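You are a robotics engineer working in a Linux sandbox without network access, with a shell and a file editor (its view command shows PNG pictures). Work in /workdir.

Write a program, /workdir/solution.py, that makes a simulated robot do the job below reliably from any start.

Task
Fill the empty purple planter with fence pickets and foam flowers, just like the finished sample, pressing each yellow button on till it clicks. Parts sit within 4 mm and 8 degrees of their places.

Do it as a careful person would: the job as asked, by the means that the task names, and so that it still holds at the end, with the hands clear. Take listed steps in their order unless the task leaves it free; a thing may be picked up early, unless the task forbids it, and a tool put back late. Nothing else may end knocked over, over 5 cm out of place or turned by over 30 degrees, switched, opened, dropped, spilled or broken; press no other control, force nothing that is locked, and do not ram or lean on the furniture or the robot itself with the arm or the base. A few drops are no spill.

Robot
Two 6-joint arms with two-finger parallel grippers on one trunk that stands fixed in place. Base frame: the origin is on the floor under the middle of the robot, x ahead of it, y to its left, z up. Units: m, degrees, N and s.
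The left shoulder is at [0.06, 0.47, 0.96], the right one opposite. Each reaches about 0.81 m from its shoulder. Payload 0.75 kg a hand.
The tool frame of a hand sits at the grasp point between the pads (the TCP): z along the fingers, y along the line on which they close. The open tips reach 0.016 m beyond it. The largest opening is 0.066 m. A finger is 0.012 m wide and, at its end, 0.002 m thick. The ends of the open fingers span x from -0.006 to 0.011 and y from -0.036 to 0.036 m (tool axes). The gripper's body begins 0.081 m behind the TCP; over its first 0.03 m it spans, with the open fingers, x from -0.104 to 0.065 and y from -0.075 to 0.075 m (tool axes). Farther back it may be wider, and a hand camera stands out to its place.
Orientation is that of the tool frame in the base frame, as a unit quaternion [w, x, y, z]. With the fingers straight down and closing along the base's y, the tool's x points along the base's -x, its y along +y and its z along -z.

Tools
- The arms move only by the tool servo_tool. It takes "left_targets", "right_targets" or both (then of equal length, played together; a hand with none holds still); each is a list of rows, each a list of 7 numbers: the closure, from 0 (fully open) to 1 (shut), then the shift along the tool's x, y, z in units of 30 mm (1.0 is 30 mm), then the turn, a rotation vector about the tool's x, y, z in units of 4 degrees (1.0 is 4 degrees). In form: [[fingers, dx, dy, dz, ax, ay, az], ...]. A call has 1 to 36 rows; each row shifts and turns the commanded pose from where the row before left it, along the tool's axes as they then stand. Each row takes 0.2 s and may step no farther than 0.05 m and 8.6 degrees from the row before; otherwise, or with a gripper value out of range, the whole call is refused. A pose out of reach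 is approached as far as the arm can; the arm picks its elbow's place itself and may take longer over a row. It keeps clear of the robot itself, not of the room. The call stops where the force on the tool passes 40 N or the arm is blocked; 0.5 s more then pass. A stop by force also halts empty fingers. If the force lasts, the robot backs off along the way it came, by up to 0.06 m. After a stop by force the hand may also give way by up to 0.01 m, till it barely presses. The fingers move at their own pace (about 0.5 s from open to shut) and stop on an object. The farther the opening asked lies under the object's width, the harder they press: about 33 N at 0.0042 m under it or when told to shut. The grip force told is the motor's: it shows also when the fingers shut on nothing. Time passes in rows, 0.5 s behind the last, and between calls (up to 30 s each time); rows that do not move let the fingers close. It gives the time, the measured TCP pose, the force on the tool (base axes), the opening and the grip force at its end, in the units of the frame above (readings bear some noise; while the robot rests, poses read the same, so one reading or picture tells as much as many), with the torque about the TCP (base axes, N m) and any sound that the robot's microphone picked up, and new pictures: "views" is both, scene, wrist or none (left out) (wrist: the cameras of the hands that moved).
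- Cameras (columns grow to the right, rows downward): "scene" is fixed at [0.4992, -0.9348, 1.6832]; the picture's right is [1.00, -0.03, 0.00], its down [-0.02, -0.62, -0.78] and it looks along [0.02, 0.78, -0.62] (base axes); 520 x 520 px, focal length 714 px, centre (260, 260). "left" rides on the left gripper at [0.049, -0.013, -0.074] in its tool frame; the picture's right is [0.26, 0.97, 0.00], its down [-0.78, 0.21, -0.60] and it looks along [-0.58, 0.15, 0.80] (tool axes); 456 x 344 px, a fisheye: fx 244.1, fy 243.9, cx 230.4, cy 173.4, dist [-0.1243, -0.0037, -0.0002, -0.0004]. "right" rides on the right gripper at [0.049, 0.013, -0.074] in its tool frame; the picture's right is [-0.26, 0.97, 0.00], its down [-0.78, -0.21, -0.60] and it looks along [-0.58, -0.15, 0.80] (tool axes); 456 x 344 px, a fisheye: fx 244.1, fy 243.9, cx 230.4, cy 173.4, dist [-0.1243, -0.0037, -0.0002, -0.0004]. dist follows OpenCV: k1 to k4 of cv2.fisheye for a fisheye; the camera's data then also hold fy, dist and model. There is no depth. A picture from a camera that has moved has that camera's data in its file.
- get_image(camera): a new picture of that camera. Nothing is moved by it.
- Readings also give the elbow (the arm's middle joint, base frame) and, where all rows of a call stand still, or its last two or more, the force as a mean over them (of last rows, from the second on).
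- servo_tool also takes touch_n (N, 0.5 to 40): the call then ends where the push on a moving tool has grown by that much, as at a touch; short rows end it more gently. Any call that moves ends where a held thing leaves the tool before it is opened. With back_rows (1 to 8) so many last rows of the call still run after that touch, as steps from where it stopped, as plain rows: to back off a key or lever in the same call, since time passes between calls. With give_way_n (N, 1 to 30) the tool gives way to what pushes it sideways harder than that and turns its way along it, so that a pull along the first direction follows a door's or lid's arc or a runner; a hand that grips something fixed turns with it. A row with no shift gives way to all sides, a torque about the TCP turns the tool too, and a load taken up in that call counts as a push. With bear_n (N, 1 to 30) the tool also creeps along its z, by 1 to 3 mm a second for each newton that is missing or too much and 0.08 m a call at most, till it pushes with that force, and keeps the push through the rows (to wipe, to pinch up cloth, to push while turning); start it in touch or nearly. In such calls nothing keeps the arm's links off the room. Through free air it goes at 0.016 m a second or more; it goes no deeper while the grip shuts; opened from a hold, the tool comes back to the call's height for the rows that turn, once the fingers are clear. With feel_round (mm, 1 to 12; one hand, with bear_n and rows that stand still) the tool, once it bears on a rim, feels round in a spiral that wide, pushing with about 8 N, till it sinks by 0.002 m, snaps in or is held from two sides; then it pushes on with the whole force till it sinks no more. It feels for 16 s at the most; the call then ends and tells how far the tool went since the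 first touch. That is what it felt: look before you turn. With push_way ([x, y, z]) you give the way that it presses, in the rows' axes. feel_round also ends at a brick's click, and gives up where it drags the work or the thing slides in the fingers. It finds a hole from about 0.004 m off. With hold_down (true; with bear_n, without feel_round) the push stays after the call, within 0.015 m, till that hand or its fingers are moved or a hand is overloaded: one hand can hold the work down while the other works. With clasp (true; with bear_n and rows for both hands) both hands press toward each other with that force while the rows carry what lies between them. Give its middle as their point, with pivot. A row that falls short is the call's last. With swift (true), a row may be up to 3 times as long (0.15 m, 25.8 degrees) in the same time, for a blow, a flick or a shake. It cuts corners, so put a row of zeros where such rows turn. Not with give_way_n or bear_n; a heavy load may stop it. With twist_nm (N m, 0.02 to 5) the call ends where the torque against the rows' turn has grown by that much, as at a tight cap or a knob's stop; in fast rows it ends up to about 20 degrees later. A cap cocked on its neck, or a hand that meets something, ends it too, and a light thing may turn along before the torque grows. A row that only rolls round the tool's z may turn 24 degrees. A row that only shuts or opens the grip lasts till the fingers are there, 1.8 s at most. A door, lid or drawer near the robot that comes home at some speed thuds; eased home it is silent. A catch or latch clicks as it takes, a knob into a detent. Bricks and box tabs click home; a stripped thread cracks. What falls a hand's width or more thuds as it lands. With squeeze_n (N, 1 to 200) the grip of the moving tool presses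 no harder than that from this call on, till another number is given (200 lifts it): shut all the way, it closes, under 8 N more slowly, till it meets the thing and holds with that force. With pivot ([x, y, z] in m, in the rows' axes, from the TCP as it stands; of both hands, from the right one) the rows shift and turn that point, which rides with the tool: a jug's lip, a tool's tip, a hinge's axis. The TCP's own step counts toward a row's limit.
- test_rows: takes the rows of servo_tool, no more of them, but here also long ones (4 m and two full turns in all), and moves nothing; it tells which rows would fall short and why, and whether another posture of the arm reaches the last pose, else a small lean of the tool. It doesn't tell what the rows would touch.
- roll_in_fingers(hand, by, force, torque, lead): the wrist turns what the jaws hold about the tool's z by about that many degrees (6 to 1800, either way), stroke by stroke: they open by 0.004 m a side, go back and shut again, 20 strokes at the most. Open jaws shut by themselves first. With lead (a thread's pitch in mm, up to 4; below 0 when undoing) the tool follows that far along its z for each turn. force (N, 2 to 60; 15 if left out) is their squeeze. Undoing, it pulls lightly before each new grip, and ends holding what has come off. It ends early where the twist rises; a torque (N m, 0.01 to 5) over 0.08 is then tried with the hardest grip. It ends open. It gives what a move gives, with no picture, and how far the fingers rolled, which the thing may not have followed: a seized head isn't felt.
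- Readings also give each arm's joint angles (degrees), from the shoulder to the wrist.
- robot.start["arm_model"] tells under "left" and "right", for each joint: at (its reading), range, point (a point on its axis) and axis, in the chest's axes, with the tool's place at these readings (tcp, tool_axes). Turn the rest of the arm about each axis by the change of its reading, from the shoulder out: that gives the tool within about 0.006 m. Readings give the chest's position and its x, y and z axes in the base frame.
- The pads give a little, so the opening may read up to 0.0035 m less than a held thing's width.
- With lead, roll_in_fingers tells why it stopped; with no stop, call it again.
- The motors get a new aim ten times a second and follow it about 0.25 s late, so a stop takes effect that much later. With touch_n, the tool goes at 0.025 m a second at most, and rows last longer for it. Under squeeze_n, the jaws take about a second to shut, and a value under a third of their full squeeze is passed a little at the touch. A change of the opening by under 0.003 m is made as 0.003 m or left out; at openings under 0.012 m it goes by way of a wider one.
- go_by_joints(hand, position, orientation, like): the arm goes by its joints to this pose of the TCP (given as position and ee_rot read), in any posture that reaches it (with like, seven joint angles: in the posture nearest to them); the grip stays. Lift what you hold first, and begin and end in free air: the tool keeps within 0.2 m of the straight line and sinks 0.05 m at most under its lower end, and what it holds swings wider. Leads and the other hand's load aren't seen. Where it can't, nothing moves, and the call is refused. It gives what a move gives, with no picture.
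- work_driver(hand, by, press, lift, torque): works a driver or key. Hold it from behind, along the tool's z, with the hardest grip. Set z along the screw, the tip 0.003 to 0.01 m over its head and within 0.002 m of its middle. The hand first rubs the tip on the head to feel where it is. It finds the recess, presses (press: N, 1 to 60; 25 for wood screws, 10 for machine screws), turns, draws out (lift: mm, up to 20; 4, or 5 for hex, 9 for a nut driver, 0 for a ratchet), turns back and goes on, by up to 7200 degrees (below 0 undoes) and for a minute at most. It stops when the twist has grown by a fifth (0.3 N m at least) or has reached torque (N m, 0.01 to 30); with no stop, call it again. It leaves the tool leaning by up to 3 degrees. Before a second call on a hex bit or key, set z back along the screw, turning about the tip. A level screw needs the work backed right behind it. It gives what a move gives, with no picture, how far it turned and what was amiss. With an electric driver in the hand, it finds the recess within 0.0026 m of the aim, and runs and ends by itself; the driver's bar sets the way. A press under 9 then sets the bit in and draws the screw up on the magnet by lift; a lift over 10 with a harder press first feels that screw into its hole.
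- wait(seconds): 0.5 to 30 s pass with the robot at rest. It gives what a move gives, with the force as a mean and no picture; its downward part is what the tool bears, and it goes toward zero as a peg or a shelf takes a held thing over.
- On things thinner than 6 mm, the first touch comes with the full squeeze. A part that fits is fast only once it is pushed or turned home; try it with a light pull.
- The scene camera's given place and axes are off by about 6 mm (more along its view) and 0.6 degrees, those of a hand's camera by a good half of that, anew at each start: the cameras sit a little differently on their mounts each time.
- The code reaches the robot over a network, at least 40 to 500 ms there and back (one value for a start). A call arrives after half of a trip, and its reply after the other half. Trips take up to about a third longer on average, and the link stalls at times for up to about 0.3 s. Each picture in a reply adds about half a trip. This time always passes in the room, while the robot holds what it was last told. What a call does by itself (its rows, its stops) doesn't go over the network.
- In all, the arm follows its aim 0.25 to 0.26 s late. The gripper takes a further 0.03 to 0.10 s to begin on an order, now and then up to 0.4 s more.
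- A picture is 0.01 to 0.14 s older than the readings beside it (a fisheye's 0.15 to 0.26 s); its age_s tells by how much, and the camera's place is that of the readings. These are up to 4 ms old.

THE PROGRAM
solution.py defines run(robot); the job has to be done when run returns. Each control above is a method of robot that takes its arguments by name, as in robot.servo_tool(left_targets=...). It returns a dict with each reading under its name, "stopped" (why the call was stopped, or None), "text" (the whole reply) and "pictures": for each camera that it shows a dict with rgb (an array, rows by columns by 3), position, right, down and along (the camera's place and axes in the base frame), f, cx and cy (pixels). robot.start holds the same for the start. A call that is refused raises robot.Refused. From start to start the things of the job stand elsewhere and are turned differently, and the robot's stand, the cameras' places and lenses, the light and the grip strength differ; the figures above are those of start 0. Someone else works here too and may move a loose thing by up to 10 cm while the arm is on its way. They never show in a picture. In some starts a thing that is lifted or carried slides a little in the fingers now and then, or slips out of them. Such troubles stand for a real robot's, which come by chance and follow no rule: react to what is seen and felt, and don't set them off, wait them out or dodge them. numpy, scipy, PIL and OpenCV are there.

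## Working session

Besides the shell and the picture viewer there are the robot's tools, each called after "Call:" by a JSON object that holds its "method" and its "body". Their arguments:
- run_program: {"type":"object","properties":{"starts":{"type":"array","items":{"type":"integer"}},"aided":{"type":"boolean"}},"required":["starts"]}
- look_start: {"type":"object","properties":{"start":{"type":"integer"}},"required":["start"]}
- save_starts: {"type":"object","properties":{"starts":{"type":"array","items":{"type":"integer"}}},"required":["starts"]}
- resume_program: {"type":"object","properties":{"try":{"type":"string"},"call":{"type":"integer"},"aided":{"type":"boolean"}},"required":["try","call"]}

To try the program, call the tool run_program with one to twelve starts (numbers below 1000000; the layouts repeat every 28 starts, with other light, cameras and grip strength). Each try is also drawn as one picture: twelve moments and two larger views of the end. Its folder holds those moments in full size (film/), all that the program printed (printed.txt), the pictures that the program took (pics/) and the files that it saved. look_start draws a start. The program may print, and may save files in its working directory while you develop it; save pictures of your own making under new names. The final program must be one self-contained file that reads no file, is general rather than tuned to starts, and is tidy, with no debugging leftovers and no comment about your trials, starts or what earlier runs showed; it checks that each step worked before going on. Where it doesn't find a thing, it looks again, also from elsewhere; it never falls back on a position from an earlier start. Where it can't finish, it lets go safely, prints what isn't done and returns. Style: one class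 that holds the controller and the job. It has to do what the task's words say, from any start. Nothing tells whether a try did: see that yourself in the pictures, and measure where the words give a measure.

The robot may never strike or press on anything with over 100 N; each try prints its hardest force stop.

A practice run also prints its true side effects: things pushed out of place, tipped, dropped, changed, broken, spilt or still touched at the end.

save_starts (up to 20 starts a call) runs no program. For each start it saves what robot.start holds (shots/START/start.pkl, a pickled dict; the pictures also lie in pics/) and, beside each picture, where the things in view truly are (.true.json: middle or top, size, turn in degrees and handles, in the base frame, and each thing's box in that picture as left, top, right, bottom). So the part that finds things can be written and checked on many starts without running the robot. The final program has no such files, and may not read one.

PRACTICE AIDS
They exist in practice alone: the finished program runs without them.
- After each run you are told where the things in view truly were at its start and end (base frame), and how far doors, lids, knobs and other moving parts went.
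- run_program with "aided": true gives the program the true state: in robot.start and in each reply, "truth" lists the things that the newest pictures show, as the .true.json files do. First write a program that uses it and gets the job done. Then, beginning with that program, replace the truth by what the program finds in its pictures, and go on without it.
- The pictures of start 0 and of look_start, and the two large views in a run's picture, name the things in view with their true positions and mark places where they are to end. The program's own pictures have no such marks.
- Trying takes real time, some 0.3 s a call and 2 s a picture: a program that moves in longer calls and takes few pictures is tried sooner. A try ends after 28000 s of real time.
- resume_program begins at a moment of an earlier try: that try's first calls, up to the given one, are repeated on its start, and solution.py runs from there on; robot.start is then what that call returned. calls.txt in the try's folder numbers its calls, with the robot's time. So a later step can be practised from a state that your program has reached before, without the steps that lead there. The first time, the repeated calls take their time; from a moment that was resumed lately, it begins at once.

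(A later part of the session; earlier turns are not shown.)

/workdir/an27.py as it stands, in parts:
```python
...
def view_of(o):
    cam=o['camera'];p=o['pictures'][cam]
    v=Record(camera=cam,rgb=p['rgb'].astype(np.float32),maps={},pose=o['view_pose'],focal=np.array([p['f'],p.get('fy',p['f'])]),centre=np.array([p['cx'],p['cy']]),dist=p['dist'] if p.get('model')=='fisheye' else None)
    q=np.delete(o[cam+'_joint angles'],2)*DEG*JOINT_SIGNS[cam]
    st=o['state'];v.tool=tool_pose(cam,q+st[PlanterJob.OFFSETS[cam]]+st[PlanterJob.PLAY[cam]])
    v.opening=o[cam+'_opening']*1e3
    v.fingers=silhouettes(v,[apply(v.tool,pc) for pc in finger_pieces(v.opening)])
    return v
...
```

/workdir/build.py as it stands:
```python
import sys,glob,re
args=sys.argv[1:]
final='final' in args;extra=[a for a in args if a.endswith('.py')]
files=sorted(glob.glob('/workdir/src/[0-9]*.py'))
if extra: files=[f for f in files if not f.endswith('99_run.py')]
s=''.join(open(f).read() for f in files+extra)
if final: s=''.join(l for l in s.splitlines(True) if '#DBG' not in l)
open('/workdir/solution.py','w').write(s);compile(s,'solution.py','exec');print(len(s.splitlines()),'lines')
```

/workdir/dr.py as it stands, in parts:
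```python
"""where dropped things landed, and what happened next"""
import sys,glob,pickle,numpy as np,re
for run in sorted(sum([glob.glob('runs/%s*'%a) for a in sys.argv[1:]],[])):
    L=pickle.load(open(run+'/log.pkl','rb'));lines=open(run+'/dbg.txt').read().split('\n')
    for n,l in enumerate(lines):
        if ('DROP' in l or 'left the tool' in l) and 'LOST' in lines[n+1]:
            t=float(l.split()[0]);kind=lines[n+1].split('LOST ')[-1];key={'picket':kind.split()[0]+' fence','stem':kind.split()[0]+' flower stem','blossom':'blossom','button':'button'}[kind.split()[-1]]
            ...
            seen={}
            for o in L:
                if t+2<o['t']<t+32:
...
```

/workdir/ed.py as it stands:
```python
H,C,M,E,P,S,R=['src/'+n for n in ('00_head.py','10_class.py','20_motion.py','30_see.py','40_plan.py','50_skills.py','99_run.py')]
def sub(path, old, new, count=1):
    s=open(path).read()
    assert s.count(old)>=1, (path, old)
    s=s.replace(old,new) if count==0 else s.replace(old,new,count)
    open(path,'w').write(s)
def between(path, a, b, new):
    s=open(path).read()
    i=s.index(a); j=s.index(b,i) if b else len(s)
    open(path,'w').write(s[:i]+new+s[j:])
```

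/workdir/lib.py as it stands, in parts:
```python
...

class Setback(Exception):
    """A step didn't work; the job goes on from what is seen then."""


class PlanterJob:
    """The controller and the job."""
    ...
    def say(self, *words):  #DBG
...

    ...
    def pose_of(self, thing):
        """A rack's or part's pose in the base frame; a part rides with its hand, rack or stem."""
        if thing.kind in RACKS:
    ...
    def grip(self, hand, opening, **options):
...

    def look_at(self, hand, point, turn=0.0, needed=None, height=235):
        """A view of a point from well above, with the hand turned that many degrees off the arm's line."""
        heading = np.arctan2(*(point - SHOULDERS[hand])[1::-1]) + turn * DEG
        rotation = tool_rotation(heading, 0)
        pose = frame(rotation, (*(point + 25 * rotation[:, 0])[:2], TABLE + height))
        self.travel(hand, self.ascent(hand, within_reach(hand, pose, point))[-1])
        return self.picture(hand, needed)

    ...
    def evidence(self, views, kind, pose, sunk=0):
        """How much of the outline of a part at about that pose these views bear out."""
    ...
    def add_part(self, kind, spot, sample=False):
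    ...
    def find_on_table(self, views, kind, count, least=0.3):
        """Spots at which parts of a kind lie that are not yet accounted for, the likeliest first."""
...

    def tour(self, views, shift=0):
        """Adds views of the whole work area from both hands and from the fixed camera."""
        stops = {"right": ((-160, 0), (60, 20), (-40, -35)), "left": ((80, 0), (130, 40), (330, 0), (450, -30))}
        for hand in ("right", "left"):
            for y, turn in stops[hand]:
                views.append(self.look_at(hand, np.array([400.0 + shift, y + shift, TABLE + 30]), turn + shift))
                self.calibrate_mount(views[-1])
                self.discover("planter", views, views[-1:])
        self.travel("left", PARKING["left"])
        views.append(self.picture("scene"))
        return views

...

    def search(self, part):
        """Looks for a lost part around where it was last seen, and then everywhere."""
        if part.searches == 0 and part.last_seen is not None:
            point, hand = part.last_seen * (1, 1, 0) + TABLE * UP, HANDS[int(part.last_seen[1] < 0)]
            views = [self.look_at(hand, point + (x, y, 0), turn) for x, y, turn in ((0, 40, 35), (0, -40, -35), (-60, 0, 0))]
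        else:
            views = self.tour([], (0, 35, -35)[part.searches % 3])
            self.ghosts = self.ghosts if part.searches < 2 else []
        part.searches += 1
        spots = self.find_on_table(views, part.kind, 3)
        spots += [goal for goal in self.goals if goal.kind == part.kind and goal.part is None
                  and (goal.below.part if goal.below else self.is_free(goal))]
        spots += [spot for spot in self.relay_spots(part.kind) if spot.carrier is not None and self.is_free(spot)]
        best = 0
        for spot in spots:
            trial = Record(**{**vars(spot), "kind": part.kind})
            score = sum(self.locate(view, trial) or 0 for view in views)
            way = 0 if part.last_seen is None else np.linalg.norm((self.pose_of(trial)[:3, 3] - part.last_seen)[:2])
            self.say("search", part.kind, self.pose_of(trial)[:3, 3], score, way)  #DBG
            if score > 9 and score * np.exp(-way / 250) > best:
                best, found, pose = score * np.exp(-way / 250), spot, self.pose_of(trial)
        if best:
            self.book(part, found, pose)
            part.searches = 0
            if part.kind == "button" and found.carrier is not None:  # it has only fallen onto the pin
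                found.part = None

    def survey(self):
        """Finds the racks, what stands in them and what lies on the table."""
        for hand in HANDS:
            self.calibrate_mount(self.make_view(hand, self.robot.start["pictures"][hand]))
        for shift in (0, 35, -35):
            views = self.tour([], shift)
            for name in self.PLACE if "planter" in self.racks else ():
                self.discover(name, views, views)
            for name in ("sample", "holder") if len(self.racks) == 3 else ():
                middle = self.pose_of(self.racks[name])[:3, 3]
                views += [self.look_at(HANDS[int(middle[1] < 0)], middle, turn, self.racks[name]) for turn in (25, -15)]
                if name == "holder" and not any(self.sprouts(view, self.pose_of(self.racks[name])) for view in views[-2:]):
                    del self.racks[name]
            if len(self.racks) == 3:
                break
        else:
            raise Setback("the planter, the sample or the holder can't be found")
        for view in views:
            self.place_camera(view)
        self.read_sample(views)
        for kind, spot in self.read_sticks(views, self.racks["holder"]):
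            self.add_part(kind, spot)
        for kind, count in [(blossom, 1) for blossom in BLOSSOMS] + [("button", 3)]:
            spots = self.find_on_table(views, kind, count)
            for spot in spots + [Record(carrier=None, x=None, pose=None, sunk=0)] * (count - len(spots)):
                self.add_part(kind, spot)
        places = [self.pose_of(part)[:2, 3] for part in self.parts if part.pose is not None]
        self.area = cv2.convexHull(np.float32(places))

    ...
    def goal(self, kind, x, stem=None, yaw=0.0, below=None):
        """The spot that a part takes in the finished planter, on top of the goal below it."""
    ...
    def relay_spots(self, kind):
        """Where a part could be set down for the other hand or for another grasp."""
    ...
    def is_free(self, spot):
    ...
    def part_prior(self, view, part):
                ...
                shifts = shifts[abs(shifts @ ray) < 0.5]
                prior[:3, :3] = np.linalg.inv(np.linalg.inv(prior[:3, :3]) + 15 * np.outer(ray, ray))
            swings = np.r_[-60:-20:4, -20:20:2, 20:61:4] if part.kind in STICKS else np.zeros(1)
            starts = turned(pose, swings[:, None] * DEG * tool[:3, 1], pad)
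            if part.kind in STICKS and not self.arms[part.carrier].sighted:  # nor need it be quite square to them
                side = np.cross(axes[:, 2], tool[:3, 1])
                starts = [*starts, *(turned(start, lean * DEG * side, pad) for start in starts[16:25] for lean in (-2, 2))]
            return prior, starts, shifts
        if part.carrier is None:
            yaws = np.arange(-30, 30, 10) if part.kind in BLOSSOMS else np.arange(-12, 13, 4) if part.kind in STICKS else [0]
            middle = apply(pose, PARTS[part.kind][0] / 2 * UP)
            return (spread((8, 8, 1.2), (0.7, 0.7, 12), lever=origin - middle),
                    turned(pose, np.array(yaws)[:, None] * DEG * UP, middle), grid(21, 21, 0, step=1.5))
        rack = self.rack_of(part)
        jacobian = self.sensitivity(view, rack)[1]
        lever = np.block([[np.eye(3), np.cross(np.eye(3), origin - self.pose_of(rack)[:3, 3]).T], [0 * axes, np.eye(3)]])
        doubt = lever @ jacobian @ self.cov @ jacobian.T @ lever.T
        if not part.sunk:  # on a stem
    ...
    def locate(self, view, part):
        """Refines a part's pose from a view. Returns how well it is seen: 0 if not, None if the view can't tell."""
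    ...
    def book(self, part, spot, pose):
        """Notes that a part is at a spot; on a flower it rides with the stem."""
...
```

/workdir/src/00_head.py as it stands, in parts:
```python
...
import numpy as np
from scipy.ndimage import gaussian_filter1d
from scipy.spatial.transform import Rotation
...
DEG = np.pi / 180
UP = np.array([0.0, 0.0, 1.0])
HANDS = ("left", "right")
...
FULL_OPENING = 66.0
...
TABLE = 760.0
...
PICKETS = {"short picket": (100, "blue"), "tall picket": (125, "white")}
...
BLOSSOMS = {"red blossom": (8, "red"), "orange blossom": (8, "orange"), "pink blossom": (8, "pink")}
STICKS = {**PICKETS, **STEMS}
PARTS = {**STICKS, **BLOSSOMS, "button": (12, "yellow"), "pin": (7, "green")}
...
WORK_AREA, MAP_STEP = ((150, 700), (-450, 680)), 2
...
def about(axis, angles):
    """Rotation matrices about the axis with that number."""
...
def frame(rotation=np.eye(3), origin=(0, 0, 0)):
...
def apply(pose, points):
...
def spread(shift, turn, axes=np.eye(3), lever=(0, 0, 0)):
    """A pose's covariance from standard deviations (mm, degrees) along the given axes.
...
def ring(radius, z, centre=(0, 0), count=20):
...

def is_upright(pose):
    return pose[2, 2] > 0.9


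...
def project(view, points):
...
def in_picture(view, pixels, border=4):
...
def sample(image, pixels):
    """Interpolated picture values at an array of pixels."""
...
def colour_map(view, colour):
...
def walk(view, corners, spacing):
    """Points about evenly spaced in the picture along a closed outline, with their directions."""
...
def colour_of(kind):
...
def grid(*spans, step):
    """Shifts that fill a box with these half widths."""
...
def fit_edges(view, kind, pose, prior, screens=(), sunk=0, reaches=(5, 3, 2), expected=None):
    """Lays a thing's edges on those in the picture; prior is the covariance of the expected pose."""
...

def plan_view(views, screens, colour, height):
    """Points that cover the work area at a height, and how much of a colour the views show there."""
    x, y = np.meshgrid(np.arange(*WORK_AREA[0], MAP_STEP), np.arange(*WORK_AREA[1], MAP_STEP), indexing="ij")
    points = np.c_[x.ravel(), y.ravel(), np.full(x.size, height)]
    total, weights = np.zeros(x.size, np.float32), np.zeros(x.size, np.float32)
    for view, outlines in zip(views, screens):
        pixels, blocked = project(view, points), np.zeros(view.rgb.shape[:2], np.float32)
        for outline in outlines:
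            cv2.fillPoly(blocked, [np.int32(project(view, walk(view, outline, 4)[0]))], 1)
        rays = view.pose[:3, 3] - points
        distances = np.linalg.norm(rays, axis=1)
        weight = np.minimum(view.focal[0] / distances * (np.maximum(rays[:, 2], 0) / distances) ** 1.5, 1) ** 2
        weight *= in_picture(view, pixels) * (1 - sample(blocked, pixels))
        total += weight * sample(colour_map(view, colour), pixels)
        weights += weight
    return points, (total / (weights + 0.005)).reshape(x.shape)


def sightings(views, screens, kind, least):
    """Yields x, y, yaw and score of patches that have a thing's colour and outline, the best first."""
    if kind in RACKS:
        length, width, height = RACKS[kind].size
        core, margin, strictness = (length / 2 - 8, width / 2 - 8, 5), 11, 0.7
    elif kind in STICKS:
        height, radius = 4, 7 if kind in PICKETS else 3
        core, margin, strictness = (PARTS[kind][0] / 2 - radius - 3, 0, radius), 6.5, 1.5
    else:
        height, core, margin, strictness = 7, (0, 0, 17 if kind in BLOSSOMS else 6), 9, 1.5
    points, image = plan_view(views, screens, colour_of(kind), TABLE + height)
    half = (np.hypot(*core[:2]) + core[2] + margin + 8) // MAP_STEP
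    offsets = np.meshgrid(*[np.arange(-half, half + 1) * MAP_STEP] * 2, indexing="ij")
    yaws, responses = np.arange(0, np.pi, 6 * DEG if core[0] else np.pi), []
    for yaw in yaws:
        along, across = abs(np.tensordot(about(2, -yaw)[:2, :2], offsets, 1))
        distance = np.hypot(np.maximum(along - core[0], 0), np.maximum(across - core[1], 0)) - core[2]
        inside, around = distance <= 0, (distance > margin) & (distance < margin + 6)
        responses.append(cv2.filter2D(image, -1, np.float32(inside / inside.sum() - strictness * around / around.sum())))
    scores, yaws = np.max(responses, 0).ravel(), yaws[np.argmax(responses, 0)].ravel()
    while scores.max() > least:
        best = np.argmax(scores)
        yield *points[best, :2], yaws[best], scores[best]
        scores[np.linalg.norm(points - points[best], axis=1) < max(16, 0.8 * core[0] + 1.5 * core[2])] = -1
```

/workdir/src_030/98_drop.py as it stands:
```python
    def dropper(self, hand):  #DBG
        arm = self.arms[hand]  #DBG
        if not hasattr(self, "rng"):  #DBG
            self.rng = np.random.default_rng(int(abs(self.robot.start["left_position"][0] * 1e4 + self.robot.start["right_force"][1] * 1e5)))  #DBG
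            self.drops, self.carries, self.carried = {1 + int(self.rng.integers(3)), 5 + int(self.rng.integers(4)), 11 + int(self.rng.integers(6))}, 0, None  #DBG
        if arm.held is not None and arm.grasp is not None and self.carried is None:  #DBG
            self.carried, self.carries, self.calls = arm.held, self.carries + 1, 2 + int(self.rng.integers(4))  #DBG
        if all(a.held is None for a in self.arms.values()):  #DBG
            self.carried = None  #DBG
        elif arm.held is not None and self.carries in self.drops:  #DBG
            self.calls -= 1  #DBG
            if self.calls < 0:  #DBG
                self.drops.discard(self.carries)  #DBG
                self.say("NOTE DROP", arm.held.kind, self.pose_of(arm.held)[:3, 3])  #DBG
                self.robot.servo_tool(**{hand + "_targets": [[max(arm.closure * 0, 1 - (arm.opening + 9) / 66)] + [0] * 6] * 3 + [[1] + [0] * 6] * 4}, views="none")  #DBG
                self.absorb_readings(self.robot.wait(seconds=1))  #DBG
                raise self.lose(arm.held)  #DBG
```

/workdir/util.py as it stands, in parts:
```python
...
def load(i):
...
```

```bash
cd /workdir && cat > /tmp/e.py <<'EOF'
from ed import *
between(H,'def plan_view(views, screens, colour, height):','def sightings(','''def colour_share(views, screens, colour, points, caution):
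    """How much of a colour the views show at those of the points that are not under one of their screens."""
    total, weights = np.zeros((2, *points.shape[:-1]), np.float32)
    for view, outlines in zip(views, screens):
        pixels, tops = project(view, points), np.zeros(view.rgb.shape[:2], np.float32)
        for outline in sorted(outlines, key=lambda outline: outline[:, 2].max()):
            cv2.fillPoly(tops, [np.int32(project(view, walk(view, outline, 4)[0]))], outline[:, 2].max())
        rays = view.pose[:3, 3] - points
        distances = np.linalg.norm(rays, axis=-1)
        weight = np.minimum(view.focal[0] / distances * (np.maximum(rays[..., 2], 0) / distances) ** 1.5, 1) ** 2
        weight *= in_picture(view, pixels) * (points[..., 2] > sample(tops, pixels) + 1)
        total += weight * sample(colour_map(view, colour), pixels)
        weights += weight
    return total / (weights + caution)


''')
sub(H,'''    points, image = plan_view(views, screens, colour_of(kind), TABLE + height)
''','''    points = np.stack(np.meshgrid(*[np.arange(*span, MAP_STEP) for span in WORK_AREA], TABLE + height, indexing="ij"), -1)
    image, points = colour_share(views, screens, colour_of(kind), points[:, :, 0], 0.005), points.reshape(-1, 3)
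''')
sub(H,'''class Setback(Exception):''','''def sightings_in_space(views, screens, kind, centre):
    """Yields poses at any height and slant around a point of the table that are filled with a part's colour."""
    step, half = 3, PARTS[kind][0] / 2
    points = (grid(150, 150, 54, step=step) + centre + 56 * UP).reshape(101, 101, 37, 3)
    share = colour_share(views, screens, colour_of(kind), points, 0.15)
    share = gaussian_filter(share, 0.6) - 0.8 * gaussian_filter(share, 4)
    body = np.linspace(-0.9, 0.9, 13)[:, None] * half * UP if kind in STICKS else ring(15 if kind in BLOSSOMS else 4, 0, count=12)
    slants = [(heading, tilt) for tilt in np.arange(0, 91, 6) * DEG
              for heading in np.linspace(0, 2 * np.pi, int(60 * np.sin(tilt)) + 1, endpoint=False)]
    rotations = np.array([about(2, heading) @ about(1, tilt) for heading, tilt in slants])
    seeds = np.array(np.unravel_index(np.argsort(-share.ravel())[:1500], share.shape)).T
    if kind in BLOSSOMS:  # its eye has another colour
        seeds = np.unique((seeds[:500, None] + grid(3, 3, 0, step=3)).reshape(-1, 3), axis=0)[:2500]
    cells = seeds[:, None, None] + np.swapaxes(rotations @ body.T, 1, 2) / step
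    scores = map_coordinates(share, np.moveaxis(cells, -1, 0), order=1).mean(2)
    best, scores, middles = scores.argmax(1), scores.max(1), points[0, 0, 0] + seeds * step
    while scores.max() > 0.12:
        index = np.argmax(scores)
        yield frame(rotations[best[index]], middles[index])
        scores[np.linalg.norm(middles - middles[index], axis=1) < max(half, 20)] = 0


class Setback(Exception):''')
sub(H,'from scipy.ndimage import gaussian_filter1d','from scipy.ndimage import gaussian_filter, gaussian_filter1d, map_coordinates')
sub(E,'''    def tour(self, views, shift=0):''','''    def find_propped(self, views, kind, centre):
        """Spots near a point at which a part may lie on or lean against something."""
        screens = [self.screens(view, racks=True) for view in views]
        half, spots = PARTS[kind][0] / 2, []
        known = [apply(self.pose_of(part), half * UP) for part in self.parts if part.kind == kind and part.pose is not None]
        for middle in islice(sightings_in_space(views, screens, kind, centre), 3):
            rolls = np.arange(0, 180, 30) if kind in PICKETS else np.arange(0, 60, 15) if kind in BLOSSOMS else [0]
            poses = [middle @ frame(about(0, flip) @ about(2, roll * DEG)) @ frame(origin=-half * UP)
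                     for flip in ((0, np.pi) if kind in STICKS else (0,)) for roll in rolls]
            pose = max(poses, key=lambda pose: self.evidence(views, kind, pose))
            prior = spread(5, 7, lever=pose[:3, 3] - middle[:3, 3])
            for view, outlines in 2 * list(zip(views, screens)):
                fit = fit_edges(view, kind, pose, prior, [*self.screens(view)], reaches=(4, 3, 2))
                if fit.share > 0.4:
                    pose, prior = fit.pose, np.linalg.inv(np.linalg.inv(prior) + 0.1 * fit.information)
            self.say("propped", kind, middle[:3, 3], apply(pose, half * UP), pose[:3, 2])  #DBG
            if all(np.linalg.norm(apply(pose, half * UP) - other) > 12 for other in known):
                spots.append(Record(carrier=None, x=None, pose=pose, sunk=0))
        return spots

    def tour(self, views, shift=0):''')
EOF
PYTHONPATH=. python3 /tmp/e.py; cat > s1.py <<'EOF'
"""offline: free search after each drop of run(s)"""
from dev import *
from an27 import view_of
def job_of(run,o):
    j=PlanterJob(Record(start=pickle.load(open(run+'/start.pkl','rb'))));j.state=o['state'].copy();j.log=[{}]
    for n,name in enumerate(('planter','sample','holder')): j.racks[name]=Record(name=name,kind='holder' if name=='holder' else 'planter',place=j.PLACE[name])
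    for k,p,s in o['parts']: j.add_part(k,Record(carrier=None,x=None,pose=p,sunk=s))
    j.place_camera=lambda v:None
    return j
if __name__=='__main__':
  for run in sorted(sum([glob.glob('runs/%s*'%a) for a in sys.argv[1:]],[])):
    L=pickle.load(open(run+'/log.pkl','rb'));lines=open(run+'/dbg.txt').read().split('\n')
    for n,l in enumerate(lines):
        if ('DROP' in l) and 'LOST' in lines[n+1]:
            t=float(l.split()[0]);kind=lines[n+1].split('LOST ')[-1];key={'picket':kind.split()[0]+' fence','stem':kind.split()[0]+' flower stem','blossom':'blossom','button':'button'}[kind.split()[-1]]
            c=np.array(l.split('[')[1].strip(']').split(),float)*(1,1,0)+TABLE*UP
            P=[o for o in L if o['t']>t+1 and 'view_pose' in o][:3]
            j=job_of(run,P[-1]);views=[view_of(o) for o in P]
            tr=[x for o in P for x in o['truth'] if key in x['name']]
            out=[];j.say=lambda *w:None
            t0=time.time();spots=j.find_propped(views,kind,c);dt=time.time()-t0
            print(run[5:],int(t),kind,'%.1fs'%dt)
            for s in spots:
                tl=Record(**{**vars(s),'kind':kind});m=apply(s.pose,PARTS[kind][0]/2*UP)
                sc=sum(j.locate(v,tl) or 0 for v in views)
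                x=min(tr,key=lambda x:np.linalg.norm(np.array(x['centre'])*1e3-m)) if tr else None
                if sc>5 or s is spots[0]: print('    %3.0f'%sc,m.round(),'tilt %.0f'%(np.arccos(s.pose[2,2])/DEG),*(('err',(m-np.array(x['centre'])*1e3).round(1),x['tilt']) if x else ()))
EOF
python3 s1.py 030
```

```text
Traceback (most recent call last):
  File "/tmp/e.py", line 23, in <module>
    sub(H,'''class Setback(Exception):''','''def sightings_in_space(views, screens, kind, centre):
    ~~~^^^^^^^^^^^^^^^^^^^^^^^^^^^^^^^^^^^^^^^^^^^^^^^^^^^^^^^^^^^^^^^^^^^^^^^^^^^^^^^^^^^^^^^^^^^
  File "/workdir/ed.py", line 4, in sub
    assert s.count(old)>=1, (path, old)
           ^^^^^^^^^^^^^^^
AssertionError: ('src/00_head.py', 'class Setback(Exception):')
Traceback (most recent call last):
  File "/workdir/s1.py", line 21, in <module>
    t0=time.time();spots=j.find_propped(views,kind,c);dt=time.time()-t0
                         ^^^^^^^^^^^^^^
AttributeError: 'PlanterJob' object has no attribute 'find_propped'
```

```bash
cd /workdir && cp src_030/00_head.py /tmp/h.bak && python3 - <<'EOF'
s=open('/tmp/e.py').read()
i=s.index("sub(H,'''class Setback")
s="from ed import *\n"+s[i:]
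s=s.replace("sub(H,'''class Setback(Exception):''','''def","open(H,'a').write('''\n\ndef").replace('''

class Setback(Exception):\'\'\')''',"''')")
exec(s)
EOF
tail -5 src/00_head.py; head -4 src/10_class.py; python3 s1.py 030
```

```text
    best, scores, middles = scores.argmax(1), scores.max(1), points[0, 0, 0] + seeds * step
    while scores.max() > 0.12:
        index = np.argmax(scores)
        yield frame(rotations[best[index]], middles[index])
        scores[np.linalg.norm(middles - middles[index], axis=1) < max(half, 20)] = 0


class Setback(Exception):
    """A step didn't work; the job goes on from what is seen then."""
030_start206 238 short picket 2.0s
     18 [420.  41. 817.] tilt 15 err [-51.2  17.4  55.3] 90
     30 [467.  45. 836.] tilt 134 err [-4.3 21.1 73.9] 90
     12 [488.  33. 804.] tilt 146 err [17.5  8.9 41.5] 90
030_start206 450 tall picket 1.5s
     11 [524. 142. 815.] tilt 33 err [ 47.6 -25.4 -33.5] 21
      9 [458. 167. 839.] tilt 138 err [-18.1   0.4  -9.9] 21
030_start206 754 button 1.2s
     27 [473.  90. 867.] tilt 30 err [-1.4  0.8 -0.4] 3
030_start218 235 tall picket 1.5s
     12 [ 528. -152.  815.] tilt 156 err [ 76.9  40.1 -13.1] 9
      8 [ 566. -164.  867.] tilt 73 err [114.8  28.4  38.5] 9
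     10 [ 458. -192.  840.] tilt 18 err [ 6.6  0.2 12.1] 9
030_start218 453 short picket 1.5s
     31 [463. 161. 835.] tilt 177 err [ -4.1  -2.5 -10.6] 0
     11 [523.  53. 834.] tilt 138 err [23.6 24.7 12. ] 2
     15 [476. 161. 773.] tilt 171 err [  9.4  -2.1 -72.8] 0
030_start220 216 short picket 1.4s
     62 [472. -46. 824.] tilt 3 err [-6.5  1.3  7.9] 0
     16 [566. -53. 823.] tilt 152 err [87.7 -6.2  7.4] 0
      8 [522. -91. 805.] tilt 26 err [ 43.6 -43.8 -10.7] 0
030_start220 638 medium stem 1.5s
     22 [441. 301. 811.] tilt 8 err [-2.8  1.5  4.1] 0
     22 [446. 297. 805.] tilt 16 err [ 2.5 -1.7 -2.5] 0
030_start220 1127 orange blossom 1.4s
      0 [478. 136. 852.] tilt 90 err [  5.9   6.2 -29. ] 4
030_start221 177 short picket 1.4s
     40 [378. -82. 832.] tilt 32 err [18.4 -4.4 48. ] 90
     17 [330. -84. 824.] tilt 155 err [-30.1  -6.3  39.6] 90
      6 [506. -95. 826.] tilt 150 err [86.9 25.3 10.1] 4
030_start221 541 tall stem 1.5s
    124 [317.  54. 768.] tilt 87 err [-4.  -0.7  1.5] 88
     89 [337. 100. 769.] tilt 88 err [15.6 44.6  2.7] 88
030_start221 959 button 1.2s
     19 [463. 166. 867.] tilt 37 err [-2.9 -1.4 -0.2] 0
030_start222 164 short picket 1.6s
     45 [400. -49. 779.] tilt 38 err [21.1 13.5 12.5] 90
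     25 [350. -80. 798.] tilt 161 err [-28.7 -17.8  30.7] 90
    127 [375. -62. 765.] tilt 88 err [-4.1 -0.3 -2. ] 90
030_start222 1140 red blossom 1.6s
     77 [465. -50. 832.] tilt 5 err [-3.5 -3.5 -1.7] 0
030_start223 183 tall picket 1.4s
     31 [454.  72. 810.] tilt 15 err [-59.7   7.4  21.9] 100
     81 [502.  74. 835.] tilt 59 err [-12.2   9.   47.2] 100
     24 [507. 179. 811.] tilt 23 err [ -7.3 114.3  22.7] 100
030_start223 510 medium stem 1.4s
     81 [404. 162. 786.] tilt 123 err [-4.5  2.3 -1.1] 124
030_start223 928 button 1.1s
     36 [401.  -4. 845.] tilt 18 err [-4.4  1.9  0.4] 0
     35 [400.  -5. 847.] tilt 44 err [-4.6  0.8  1.8] 0
```

```bash
cd /workdir && cat > /tmp/e.py <<'EOF'
from ed import *
sub(E,'''    def look_at(self, hand, point, turn=0.0, needed=None, height=235):''','''    def look_at(self, hand, point, turn=0.0, needed=None, height=235, back=25):''')
sub(E,'''(*(point + 25 * rotation[:, 0])[:2], TABLE + height))''','''(*(point + back * rotation[:, 0])[:2], TABLE + height))''')
between(E,'    def search(self, part):','    def survey(self):','''    def search(self, part):
        """Looks for a lost part from all sides of where it was last seen, or else everywhere."""
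        if part.searches % 2 == 0 and part.last_seen is not None:
            point, hand = part.last_seen * (1, 1, 0) + TABLE * UP, HANDS[int(part.last_seen[1] < 0)]
            self.grip(hand, FULL_OPENING)
            views = [self.look_at(hand, point, turn + 9 * part.searches, height=200, back=back)
                     for turn, back in ((-85, 85), (-35, 100), (0, 0), (30, 100), (80, 85))]
            propped = self.find_propped(views, part.kind, point)
        else:
            views, propped = self.tour([], (0, 35, -35)[part.searches % 3]), []
        self.ghosts = self.ghosts if part.searches < 2 else []
        part.searches += 1
        spots = self.find_on_table(views, part.kind, 3)
        spots += [goal for goal in self.goals if goal.kind == part.kind and goal.part is None
                  and (goal.below.part if goal.below else self.is_free(goal))]
        spots += [spot for spot in self.relay_spots(part.kind) if spot.carrier is not None and self.is_free(spot)]
        found = []
        for spot in spots + propped:
            trial = Record(**{**vars(spot), "kind": part.kind})
            score = sum(self.locate(view, trial) or 0 for view in views)
            ends = apply(self.pose_of(trial), np.outer((0, PARTS[part.kind][0]), UP))
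            way = 0 if part.last_seen is None else np.linalg.norm((ends.mean(0) - part.last_seen)[:2])
            self.say("search", part.kind, ends.mean(0), score, way)  #DBG
            if score > 9 and not any(np.linalg.norm(ends - other.ends, axis=1).max() < 7 for other in found):
                found.append(Record(merit=score * np.exp(-way / 250), spot=spot, pose=self.pose_of(trial), ends=ends))
        if found:
            best = max(found, key=lambda candidate: candidate.merit)
            self.book(part, best.spot, best.pose)
            self.say("FOUND", part.kind, best.ends.mean(0), np.arccos(best.pose[2, 2]) / DEG, best.spot.x, best.merit)  #DBG
            part.searches = 0
            if part.kind == "button" and best.spot.carrier is not None:  # it has only fallen onto the pin
                best.spot.part = None

''')
sub(H,'''    share = colour_share(views, screens, colour_of(kind), points, 0.15)
''','''    share = colour_share(views, screens, colour_of(kind), points, 0.15) ** 2
''')
sub(S,'''        if part.carrier is None:
            yaws''','''        if part.carrier is None and is_propped(part.kind, pose):
            middle = apply(pose, PARTS[part.kind][0] / 2 * UP)
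            return spread((5, 5, 2), 3, lever=origin - middle), [pose], grid(9, 9, 0, step=1.5)
        if part.carrier is None:
            yaws''')
sub(H,'''def is_upright(pose):''','''def is_propped(kind, pose):
    """Whether a loose part lies otherwise than flat on the table."""
    return pose[2, 3] > TABLE + 7 or abs(pose[2, 2] - (kind not in STICKS)) > 0.09


def is_upright(pose):''')
sub('src/98_drop.py','{1 + int(self.rng.integers(3)), 5 + int(self.rng.integers(4)), 11 + int(self.rng.integers(6))}','{1 + int(self.rng.integers(2)), 4 + int(self.rng.integers(2)), 7 + int(self.rng.integers(3)), 11 + int(self.rng.integers(3))}')
EOF
PYTHONPATH=. python3 /tmp/e.py; python3 build.py
```

```text
2168 lines
```

Call:
{"method": "run_program", "body": {"starts": [224,225,226,227,228], "aided": true}}

```text
start 224: the program ran to its end; ended at 1170 s after 870 calls; force stops 0; side effects: none; picture: runs/031_start224/film.png
truly, at the start (base frame, m): doll planter middle [0.496, 0.136, 0.778], turned -87.0 degrees; short fence picket middle [0.519, -0.11, 0.816], turned -82.0 degrees; tall fence picket middle [0.524, -0.155, 0.828], turned -82.0 degrees; tall fence picket middle [0.506, -0.021, 0.828], turned -82.0 degrees; short fence picket middle [0.513, -0.066, 0.816], turned -82.0 degrees; medium flower stem middle [0.477, -0.093, 0.81], turned -82.0 degrees; foam blossom middle [0.326, -0.126, 0.764], turned 18.0 degrees; tall flower stem middle [0.485, -0.148, 0.823], turned -82.0 degrees; foam blossom middle [0.345, 0.111, 0.764], turned -89.0 degrees; short flower stem middle [0.47, -0.039, 0.799], turned -82.0 degrees; foam blossom middle [0.344, 0.332, 0.764], turned 165.0 degrees; flower button middle [0.323, -0.018, 0.766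], turned 89.0 degrees; flower button middle [0.424, 0.098, 0.766], turned -158.0 degrees; flower button middle [0.395, 0.05, 0.766], turned 89.0 degrees; stick holder middle [0.499, -0.09, 0.771], turned -82.0 degrees; sample planter middle [0.472, 0.38, 0.829], turned -120.0 degrees
truly, at the end (base frame, m): doll planter middle [0.496, 0.136, 0.778], turned -87.0 degrees; short fence picket middle [0.525, 0.07, 0.822], turned -87.0 degrees; tall fence picket middle [0.518, 0.16, 0.834], turned -87.0 degrees; tall fence picket middle [0.521, 0.115, 0.834], turned -87.0 degrees; short fence picket middle [0.517, 0.205, 0.822], turned -87.0 degrees; foam blossom middle [0.481, 0.19, 0.856], turned 94.0 degrees; tall flower stem middle [0.316, 0.001, 0.764], turned -84.0 degrees; foam blossom middle [0.345, 0.111, 0.764], turned -89.0 degrees; foam blossom middle [0.487, 0.081, 0.834], turned 96.0 degrees; flower button middle [0.323, -0.018, 0.766], turned 89.0 degrees; flower button middle [0.487, 0.08, 0.844], turned -173.0 degrees; flower button middle [0.481, 0.19, 0.866], turned 148.0 degrees; sample planter middle [0.472, 0.38, 0.829], turned -120.0 degrees; foam strip middle [0.629, 0.515, 0.761], turned -91.0 degrees; foam strip middle [0.625, 0.46, 0.761], turned -87.0 degrees
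truly, parts that move: glue gun trigger slides from 0 (shut) to 10 (open) mm: -0 at the start, -0 to -0 on the way, -0 at the end; punch lever turns from 0 (shut) to 20 (open) degrees: -0 at the start, -0 to -0 on the way, -0 at the end; glue gun switch slides from 0 (shut) to 9 (open) mm: 0 at the start, 0 to 0 on the way, 0 at the end; punch ram slides from 0 (shut) to 22 (open) mm: 22 at the start, 22 to 22 on the way, 22 at the end; punch catch drawer slides from 0 (shut) to 62 (open) mm: 0 at the start, 0 to 0 on the way, 0 at the end; right desk drawer slides from 0 (shut) to 320 (open) mm: 0 at the start, 0 to 0 on the way, 0 at the end
Not done: the tall stem at +0 mm along the planter.
Not done: the orange blossom at +0 mm along the planter.
Not done: the button at +0 mm along the planter.

start 225: the program ran to its end; ended at 1282 s after 906 calls; force stops 0; side effects: none; picture: runs/031_start225/film.png
truly, at the start (base frame, m): doll planter middle [0.332, 0.041, 0.778], turned 171.0 degrees; short fence picket middle [0.467, -0.158, 0.816], turned -90.0 degrees; tall fence picket middle [0.466, -0.203, 0.828], turned -90.0 degrees; tall fence picket middle [0.466, -0.068, 0.828], turned -90.0 degrees; short fence picket middle [0.467, -0.113, 0.816], turned -90.0 degrees; medium flower stem middle [0.428, -0.135, 0.81], turned -90.0 degrees; foam blossom middle [0.347, -0.149, 0.764], turned 78.0 degrees; tall flower stem middle [0.428, -0.19, 0.823], turned -90.0 degrees; foam blossom middle [0.433, 0.164, 0.764], turned 105.0 degrees; short flower stem middle [0.428, -0.08, 0.799], turned -90.0 degrees; foam blossom middle [0.349, 0.141, 0.764], turned 49.0 degrees; flower button middle [0.347, -0.048, 0.766], turned -169.0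 degrees; flower button middle [0.288, 0.139, 0.766], turned 70.0 degrees; flower button middle [0.631, -0.185, 0.766], turned 120.0 degrees; stick holder middle [0.45, -0.135, 0.771], turned -90.0 degrees; glue dish middle [0.57, 0.105, 0.771], turned -90.0 degrees
truly, at the end (base frame, m): doll planter middle [0.332, 0.041, 0.778], turned 171.0 degrees; short fence picket middle [0.261, 0.027, 0.822], turned -9.0 degrees; tall fence picket middle [0.351, 0.015, 0.835], turned 171.0 degrees; tall fence picket middle [0.306, 0.021, 0.834], turned -9.0 degrees; short fence picket middle [0.394, 0.005, 0.822], turned -9.0 degrees; medium flower stem middle [0.389, 0.045, 0.819], turned 112.0 degrees; foam blossom middle [0.389, 0.046, 0.856], turned 51.0 degrees; tall flower stem middle [0.334, 0.053, 0.832], turned -49.0 degrees; foam blossom middle [0.334, 0.053, 0.881], turned 171.0 degrees; short flower stem middle [0.28, 0.062, 0.808], turned 6.0 degrees; foam blossom middle [0.28, 0.062, 0.834], turned 170.0 degrees; flower button middle [0.389, 0.045, 0.866], turned 119.0 degrees; flower button middle [0.28, 0.062, 0.844], turned 42.0 degrees; flower button middle [0.334, 0.054, 0.891], turned 158.0 degrees; sample planter middle [0.421, 0.357, 0.829], turned -90.0 degrees
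truly, parts that move: glue gun trigger slides from 0 (shut) to 10 (open) mm: -0 at the start, -0 to -0 on the way, -0 at the end; punch lever turns from 0 (shut) to 20 (open) degrees: -0 at the start, -0 to -0 on the way, -0 at the end; glue gun switch slides from 0 (shut) to 9 (open) mm: 0 at the start, 0 to 0 on the way, 0 at the end; right desk drawer slides from 0 (shut) to 320 (open) mm: 0 at the start, 0 to 0 on the way, 0 at the end; punch catch drawer slides from 0 (shut) to 62 (open) mm: 0 at the start, 0 to 0 on the way, 0 at the end

start 226: the program ran to its end; ended at 1219 s after 819 calls; force stops 0; side effects: none; picture: runs/031_start226/film.png
truly, at the start (base frame, m): doll planter middle [0.429, 0.113, 0.778], turned -96.0 degrees; short fence picket middle [0.457, -0.16, 0.816], turned -82.0 degrees; tall fence picket middle [0.463, -0.204, 0.828], turned -82.0 degrees; tall fence picket middle [0.445, -0.071, 0.828], turned -82.0 degrees; short fence picket middle [0.451, -0.115, 0.816], turned -82.0 degrees; medium flower stem middle [0.416, -0.143, 0.81], turned -82.0 degrees; foam blossom middle [0.306, -0.044, 0.764], turned 141.0 degrees; tall flower stem middle [0.423, -0.197, 0.823], turned -82.0 degrees; foam blossom middle [0.328, 0.057, 0.764], turned 37.0 degrees; short flower stem middle [0.409, -0.088, 0.799], turned -82.0 degrees; foam blossom middle [0.311, 0.218, 0.764], turned -103.0 degrees; flower button middle [0.509, 0.129, 0.766], turned 16.0 degrees; flower button middle [0.305, 0.114, 0.766], turned -161.0 degrees; flower button middle [0.265, 0.127, 0.766], turned 43.0 degrees; stick holder middle [0.438, -0.14, 0.771], turned -82.0 degrees; punch lever middle [0.617, 0.235, 0.847], turned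 to -0.0 degrees (shut 0.0, open 20.0)
truly, at the end (base frame, m): doll planter middle [0.429, 0.112, 0.778], turned -97.0 degrees; short fence picket middle [0.485, 0.174, 0.789], turned -95.0 degrees; tall fence picket middle [0.475, 0.083, 0.791], turned -97.0 degrees; tall fence picket middle [0.453, 0.132, 0.834], turned -97.0 degrees; short fence picket middle [0.444, 0.042, 0.822], turned -97.0 degrees; medium flower stem middle [0.423, 0.168, 0.819], turned -95.0 degrees; foam blossom middle [0.423, 0.169, 0.856], turned 85.0 degrees; foam blossom middle [0.416, 0.113, 0.881], turned 84.0 degrees; short flower stem middle [0.41, 0.059, 0.808], turned -38.0 degrees; foam blossom middle [0.411, 0.059, 0.834], turned -97.0 degrees; flower button middle [0.423, 0.168, 0.866], turned 113.0 degrees; flower button middle [0.41, 0.059, 0.844], turned -157.0 degrees; flower button middle [0.416, 0.113, 0.891], turned 146.0 degrees; sample planter middle [0.429, 0.408, 0.829], turned -106.0 degrees; foam strip middle [0.583, 0.52, 0.761], turned -95.0 degrees; foam strip middle [0.579, 0.465, 0.761], turned -91.0 degrees
truly, parts that move: punch lever turns from 0 (shut) to 20 (open) degrees: -0 at the start, -0 to -0 on the way, -0 at the end; glue gun trigger slides from 0 (shut) to 10 (open) mm: -0 at the start, -0 to -0 on the way, -0 at the end; punch ram slides from 0 (shut) to 22 (open) mm: 22 at the start, 22 to 22 on the way, 22 at the end; punch catch drawer slides from 0 (shut) to 62 (open) mm: 0 at the start, 0 to 0 on the way, 0 at the end
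Not done: the short picket at -67 mm along the planter.
Not done: the tall picket at +22 mm along the planter.

start 227: the program ran to its end; ended at 1326 s after 785 calls; force stops 1, the hardest at 40 N; side effects: none; picture: runs/031_start227/film.png
truly, at the start (base frame, m): doll planter middle [0.452, 0.106, 0.778], turned -80.0 degrees; short fence picket middle [0.475, -0.171, 0.816], turned -89.0 degrees; tall fence picket middle [0.475, -0.216, 0.828], turned -89.0 degrees; tall fence picket middle [0.473, -0.081, 0.828], turned -89.0 degrees; short fence picket middle [0.475, -0.126, 0.816], turned -89.0 degrees; medium flower stem middle [0.436, -0.149, 0.81], turned -89.0 degrees; foam blossom middle [0.335, -0.12, 0.764], turned 158.0 degrees; tall flower stem middle [0.437, -0.204, 0.823], turned -89.0 degrees; foam blossom middle [0.284, 0.059, 0.764], turned -63.0 degrees; short flower stem middle [0.435, -0.094, 0.799], turned -89.0 degrees; foam blossom middle [0.319, 0.279, 0.764], turned 146.0 degrees; flower button middle [0.32, 0.133, 0.766], turned 55.0 degrees; flower button middle [0.368, 0.058, 0.766], turned 13.0 degrees; flower button middle [0.351, 0.173, 0.766], turned -59.0 degrees; stick holder middle [0.458, -0.148, 0.771], turned -89.0 degrees; glue gun trigger middle [0.594, -0.063, 0.775], slid to -0.0 (shut 0.0, open 0.01)
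truly, at the end (base frame, m): doll planter middle [0.452, 0.106, 0.778], turned -80.0 degrees; short fence picket middle [0.487, 0.044, 0.822], turned -80.0 degrees; tall fence picket middle [0.479, 0.088, 0.834], turned -80.0 degrees; tall fence picket middle [0.473, 0.133, 0.834], turned -80.0 degrees; short fence picket middle [0.464, 0.177, 0.822], turned -80.0 degrees; medium flower stem middle [0.501, 0.163, 0.786], turned -95.0 degrees; foam blossom middle [0.335, -0.12, 0.764], turned 158.0 degrees; tall flower stem middle [0.44, 0.103, 0.832], turned -21.0 degrees; foam blossom middle [0.44, 0.104, 0.881], turned -21.0 degrees; short flower stem middle [0.45, 0.05, 0.808], turned -51.0 degrees; foam blossom middle [0.45, 0.05, 0.834], turned 100.0 degrees; flower button middle [0.44, 0.104, 0.891], turned 50.0 degrees; flower button middle [0.45, 0.05, 0.844], turned 55.0 degrees; flower button middle [0.351, 0.173, 0.766], turned -59.0 degrees; sample planter middle [0.447, 0.338, 0.829], turned -83.0 degrees; foam strip middle [0.583, 0.52, 0.761], turned -95.0 degrees
truly, parts that move: glue gun trigger slides from 0 (shut) to 10 (open) mm: -0 at the start, -0 to -0 on the way, -0 at the end; punch lever turns from 0 (shut) to 20 (open) degrees: -0 at the start, -0 to -0 on the way, -0 at the end; punch ram slides from 0 (shut) to 22 (open) mm: 22 at the start, 22 to 22 on the way, 22 at the end; punch catch drawer slides from 0 (shut) to 62 (open) mm: 0 at the start, 0 to 0 on the way, 0 at the end; glue gun switch slides from 0 (shut) to 9 (open) mm: 0 at the start, 0 to 0 on the way, 0 at the end; right desk drawer slides from 0 (shut) to 320 (open) mm: 0 at the start, 0 to 0 on the way, 0 at the end
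Not done: the medium stem at -55 mm along the planter.
Not done: the pink blossom at -55 mm along the planter.
Not done: the button at -55 mm along the planter.

start 228: the program ran to its end; ended at 1198 s after 835 calls; force stops 0; side effects: none; picture: runs/031_start228/film.png
truly, at the start (base frame, m): doll planter middle [0.386, 0.08, 0.778], turned -95.0 degrees; short fence picket middle [0.481, -0.157, 0.816], turned -83.0 degrees; tall fence picket middle [0.485, -0.202, 0.828], turned -83.0 degrees; tall fence picket middle [0.469, -0.068, 0.828], turned -83.0 degrees; short fence picket middle [0.475, -0.113, 0.816], turned -83.0 degrees; medium flower stem middle [0.439, -0.14, 0.81], turned -83.0 degrees; foam blossom middle [0.281, 0.08, 0.764], turned 162.0 degrees; tall flower stem middle [0.446, -0.194, 0.823], turned -83.0 degrees; foam blossom middle [0.438, 0.245, 0.764], turned 155.0 degrees; short flower stem middle [0.433, -0.085, 0.799], turned -83.0 degrees; foam blossom middle [0.239, 0.204, 0.764], turned 71.0 degrees; flower button middle [0.311, -0.043, 0.766], turned -44.0 degrees; flower button middle [0.499, 0.181, 0.766], turned 103.0 degrees; flower button middle [0.371, -0.066, 0.766], turned 89.0 degrees; sample planter middle [0.437, 0.4, 0.829], turned -97.0 degrees; punch lever middle [0.617, 0.235, 0.847], turned to -0.0 degrees (shut 0.0, open 20.0)
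truly, at the end (base frame, m): doll planter middle [0.386, 0.08, 0.778], turned -95.0 degrees; short fence picket middle [0.417, 0.146, 0.822], turned 85.0 degrees; tall fence picket middle [0.412, 0.101, 0.834], turned -95.0 degrees; tall fence picket middle [0.408, 0.056, 0.834], turned -96.0 degrees; short fence picket middle [0.406, 0.011, 0.822], turned -95.0 degrees; medium flower stem middle [0.379, 0.136, 0.819], turned -20.0 degrees; foam blossom middle [0.38, 0.136, 0.856], turned 144.0 degrees; tall flower stem middle [0.375, 0.082, 0.832], turned -111.0 degrees; foam blossom middle [0.374, 0.082, 0.881], turned -154.0 degrees; short flower stem middle [0.37, 0.027, 0.808], turned -62.0 degrees; foam blossom middle [0.369, 0.027, 0.834], turned -94.0 degrees; flower button middle [0.379, 0.136, 0.866], turned -100.0 degrees; flower button middle [0.375, 0.082, 0.891], turned -6.0 degrees; flower button middle [0.37, 0.027, 0.844], turned 89.0 degrees; sample planter middle [0.437, 0.4, 0.829], turned -97.0 degrees; foam strip middle [0.579, 0.465, 0.761], turned -91.0 degrees
truly, parts that move: punch lever turns from 0 (shut) to 20 (open) degrees: -0 at the start, -0 to -0 on the way, -0 at the end; glue gun trigger slides from 0 (shut) to 10 (open) mm: -0 at the start, -0 to -0 on the way, -0 at the end; punch catch drawer slides from 0 (shut) to 62 (open) mm: 0 at the start, 0 to 0 on the way, 0 at the end; glue gun switch slides from 0 (shut) to 9 (open) mm: 0 at the start, 0 to 0 on the way, 0 at the end; punch ram slides from 0 (shut) to 22 (open) mm: 22 at the start, 22 to 22 on the way, 22 at the end; right desk drawer slides from 0 (shut) to 320 (open) mm: 0 at the start, 0 to 0 on the way, 0 at the end
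```

```bash
cd /workdir && python3 dr.py 031 | cut -c1-150 | sed 's/031_start//'; for s in 224 225 226 227 228; do echo "== $s"; grep "FOUND\|SETBACK\|DROP" runs/031_start$s/dbg.txt | grep -v "is not where" | sed 's/NOTE //; s/SETBACK the//' | cut -c1-90 | awk '{printf "%s | ", $0}' | sed 's/  */ /g' | cut -c1-900; echo; done
```

```text
224 159 short picket ['[520.93 -70.64 804.88]'] -> [((510, -65, 816), (7, [0.766, 0.866]))]
224 294 tall stem ['[404.83  45.25 919.95]'] -> [((316, 1, 764), (90, [0.752, 0.775]))]
224 465 short picket ['[ 524.4  -108.24  811.14]'] -> []
224 768 short stem ['[468.07 -40.68 809.64]'] -> []
225 100 tall picket ['[ 470.79 -199.26  813.46]'] -> [((462, -210, 828), (11, [0.766, 0.891]))]
225 296 short picket ['[391.47 -19.61 919.84]'] -> [((391, -21, 788), (58, [0.759, 0.816]))]
225 648 medium stem ['[386.25  40.66 811.49]'] -> [((397, 102, 782), (117, [0.751, 0.814]))]
225 997 pink blossom ['[388.75  41.25 921.28]'] -> [((389, 45, 856), (0, [0.852, 0.86]))]
226 184 tall stem ['[ 422.34 -197.25  813.74]'] -> []
226 408 short picket ['[433.94 180.34 919.97]'] -> [((480, 176, 791), (127, [0.76, 0.823]))]
226 707 tall picket ['[416.83  91.46 917.02]'] -> [((475, 83, 791), (118, [0.76, 0.822]))]
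226 903 short picket ['[442.8   44.51 832.9 ]'] -> []
227 112 medium stem ['[433.12 153.86 816.72]'] -> [((436, 209, 799), (92, [0.787, 0.812]))]
227 412 tall picket ['[472.2  131.68 818.18]'] -> [((471, 132, 834), (0, [0.772, 0.897]))]
227 898 medium stem ['[434.46 158.46 812.8 ]'] -> [((500, 163, 786), (122, [0.753, 0.819]))]
228 156 short picket ['[ 478.96 -114.01  813.46]'] -> [((472, -114, 816), (9, [0.766, 0.865]))]
228 320 short picket ['[402.05  10.41 822.61]'] -> []
228 595 tall picket ['[472.22 -68.51 815.84]'] -> [((466, -69, 828), (9, [0.766, 0.89]))]
228 890 pink blossom ['[377.45 134.96 919.41]'] -> [((379, 136, 856), (0, [0.852, 0.86]))]
== 224
159 DROP short picket [520.93 -70.64 804.88] | 188 FOUND short picket [514.48 -66.93 815.14] 6.72 -22.5 93.3 | 294 DROP tall stem [404.83 45.25 919.95] | 323 FOUND tall stem [320.17 -1.51 764.84] 87.91 None 127.98 | 465 DROP short picket [ 524.4 -108.24 811.14] | 487 FOUND short picket [ 516.3 -105.68 812.66] 8.34 None 117.17 | 768 DROP short stem [468.07 -40.68 809.64] | 797 FOUND short stem [466.6 -40.13 799.32] 1.71 -55 60.88 | 1004 left arm doesn't get there | 1025 left arm doesn't get there | 1059 right arm doesn't get there | 

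== 225
100 DROP tall picket [ 470.79 -199.26 813.46] | 123 FOUND tall picket [ 455.76 -202.65 829.84] 11.46 None 96.34 | 296 DROP short picket [391.47 -19.61 919.84] | 322 FOUND short picket [389.69 -20.45 784.46] 55.74 None 234.73 | 648 DROP medium stem [386.25 40.66 811.49] | 680 FOUND medium stem [398.67 103.15 780.85] 117.39 None 131.83 | 867 FOUND red blossom [361.54 209.73 763.06] 0.15 None 125.57 | 997 DROP pink blossom [388.75 41.25 921.28] | 1023 FOUND pink blossom [389.51 43.25 856.77] 0.86 -55 173.9 | 

== 226
184 DROP tall stem [ 422.34 -197.25 813.74] | 209 FOUND tall stem [ 421.24 -195.57 822.74] 0.59 55 108.8 | 408 DROP short picket [433.94 180.34 919.97] | 433 FOUND short picket [476.98 179.99 789.62] 126.94 None 131.7 | 707 DROP tall picket [416.83 91.46 917.02] | 732 FOUND tall picket [473.47 85.74 789.31] 118.55 None 145.49 | 903 DROP short picket [442.8 44.51 832.9 ] | 936 FOUND short picket [442.18 43.26 821.81] 0.64 67.5 94.7 | 

== 227
112 DROP medium stem [433.12 153.86 816.72] | 147 FOUND medium stem [439.73 206.76 798.66] 88.76 None 154.63 | 412 DROP tall picket [472.2 131.68 818.18] | 440 FOUND tall picket [472.18 129.99 855.48] 1.89 None 123.3 | 566 FOUND tall picket [475.41 131.57 834.17] 2.03 -22.5 129.22 | 898 DROP medium stem [434.46 158.46 812.8 ] | 927 FOUND medium stem [504.89 162.25 784.6 ] 121.67 None 59.76 | 956 fingers don't get to the medium stem | 972 fingers don't get to the medium stem | 1113 fingers don't get to the medium stem | 1129 fingers don't get to the medium stem | 1145 fingers don't get to the medium stem | 1160 arm was stopped: stopped in row 1 (left hand): the force on the tool passed its limi | 

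== 228
156 DROP short picket [ 478.96 -114.01 813.46] | 180 FOUND short picket [ 466.79 -112.94 827.18] 9.48 None 93.28 | 320 DROP short picket [402.05 10.41 822.61] | 345 FOUND short picket [402.23 11.37 844.69] 1.85 None 90.68 | 381 FOUND short picket [401.84 10.77 844.85] 1.79 None 88.54 | 426 FOUND short picket [405.26 9.75 822.02] 2.52 67.5 89.84 | 595 DROP tall picket [472.22 -68.51 815.84] | 618 FOUND tall picket [464.66 -69.76 827.63] 8.82 -67.5 77.14 | 890 DROP pink blossom [377.45 134.96 919.41] | 918 FOUND pink blossom [380.47 135.05 855.33] 0.21 -55 168.68 | 
```

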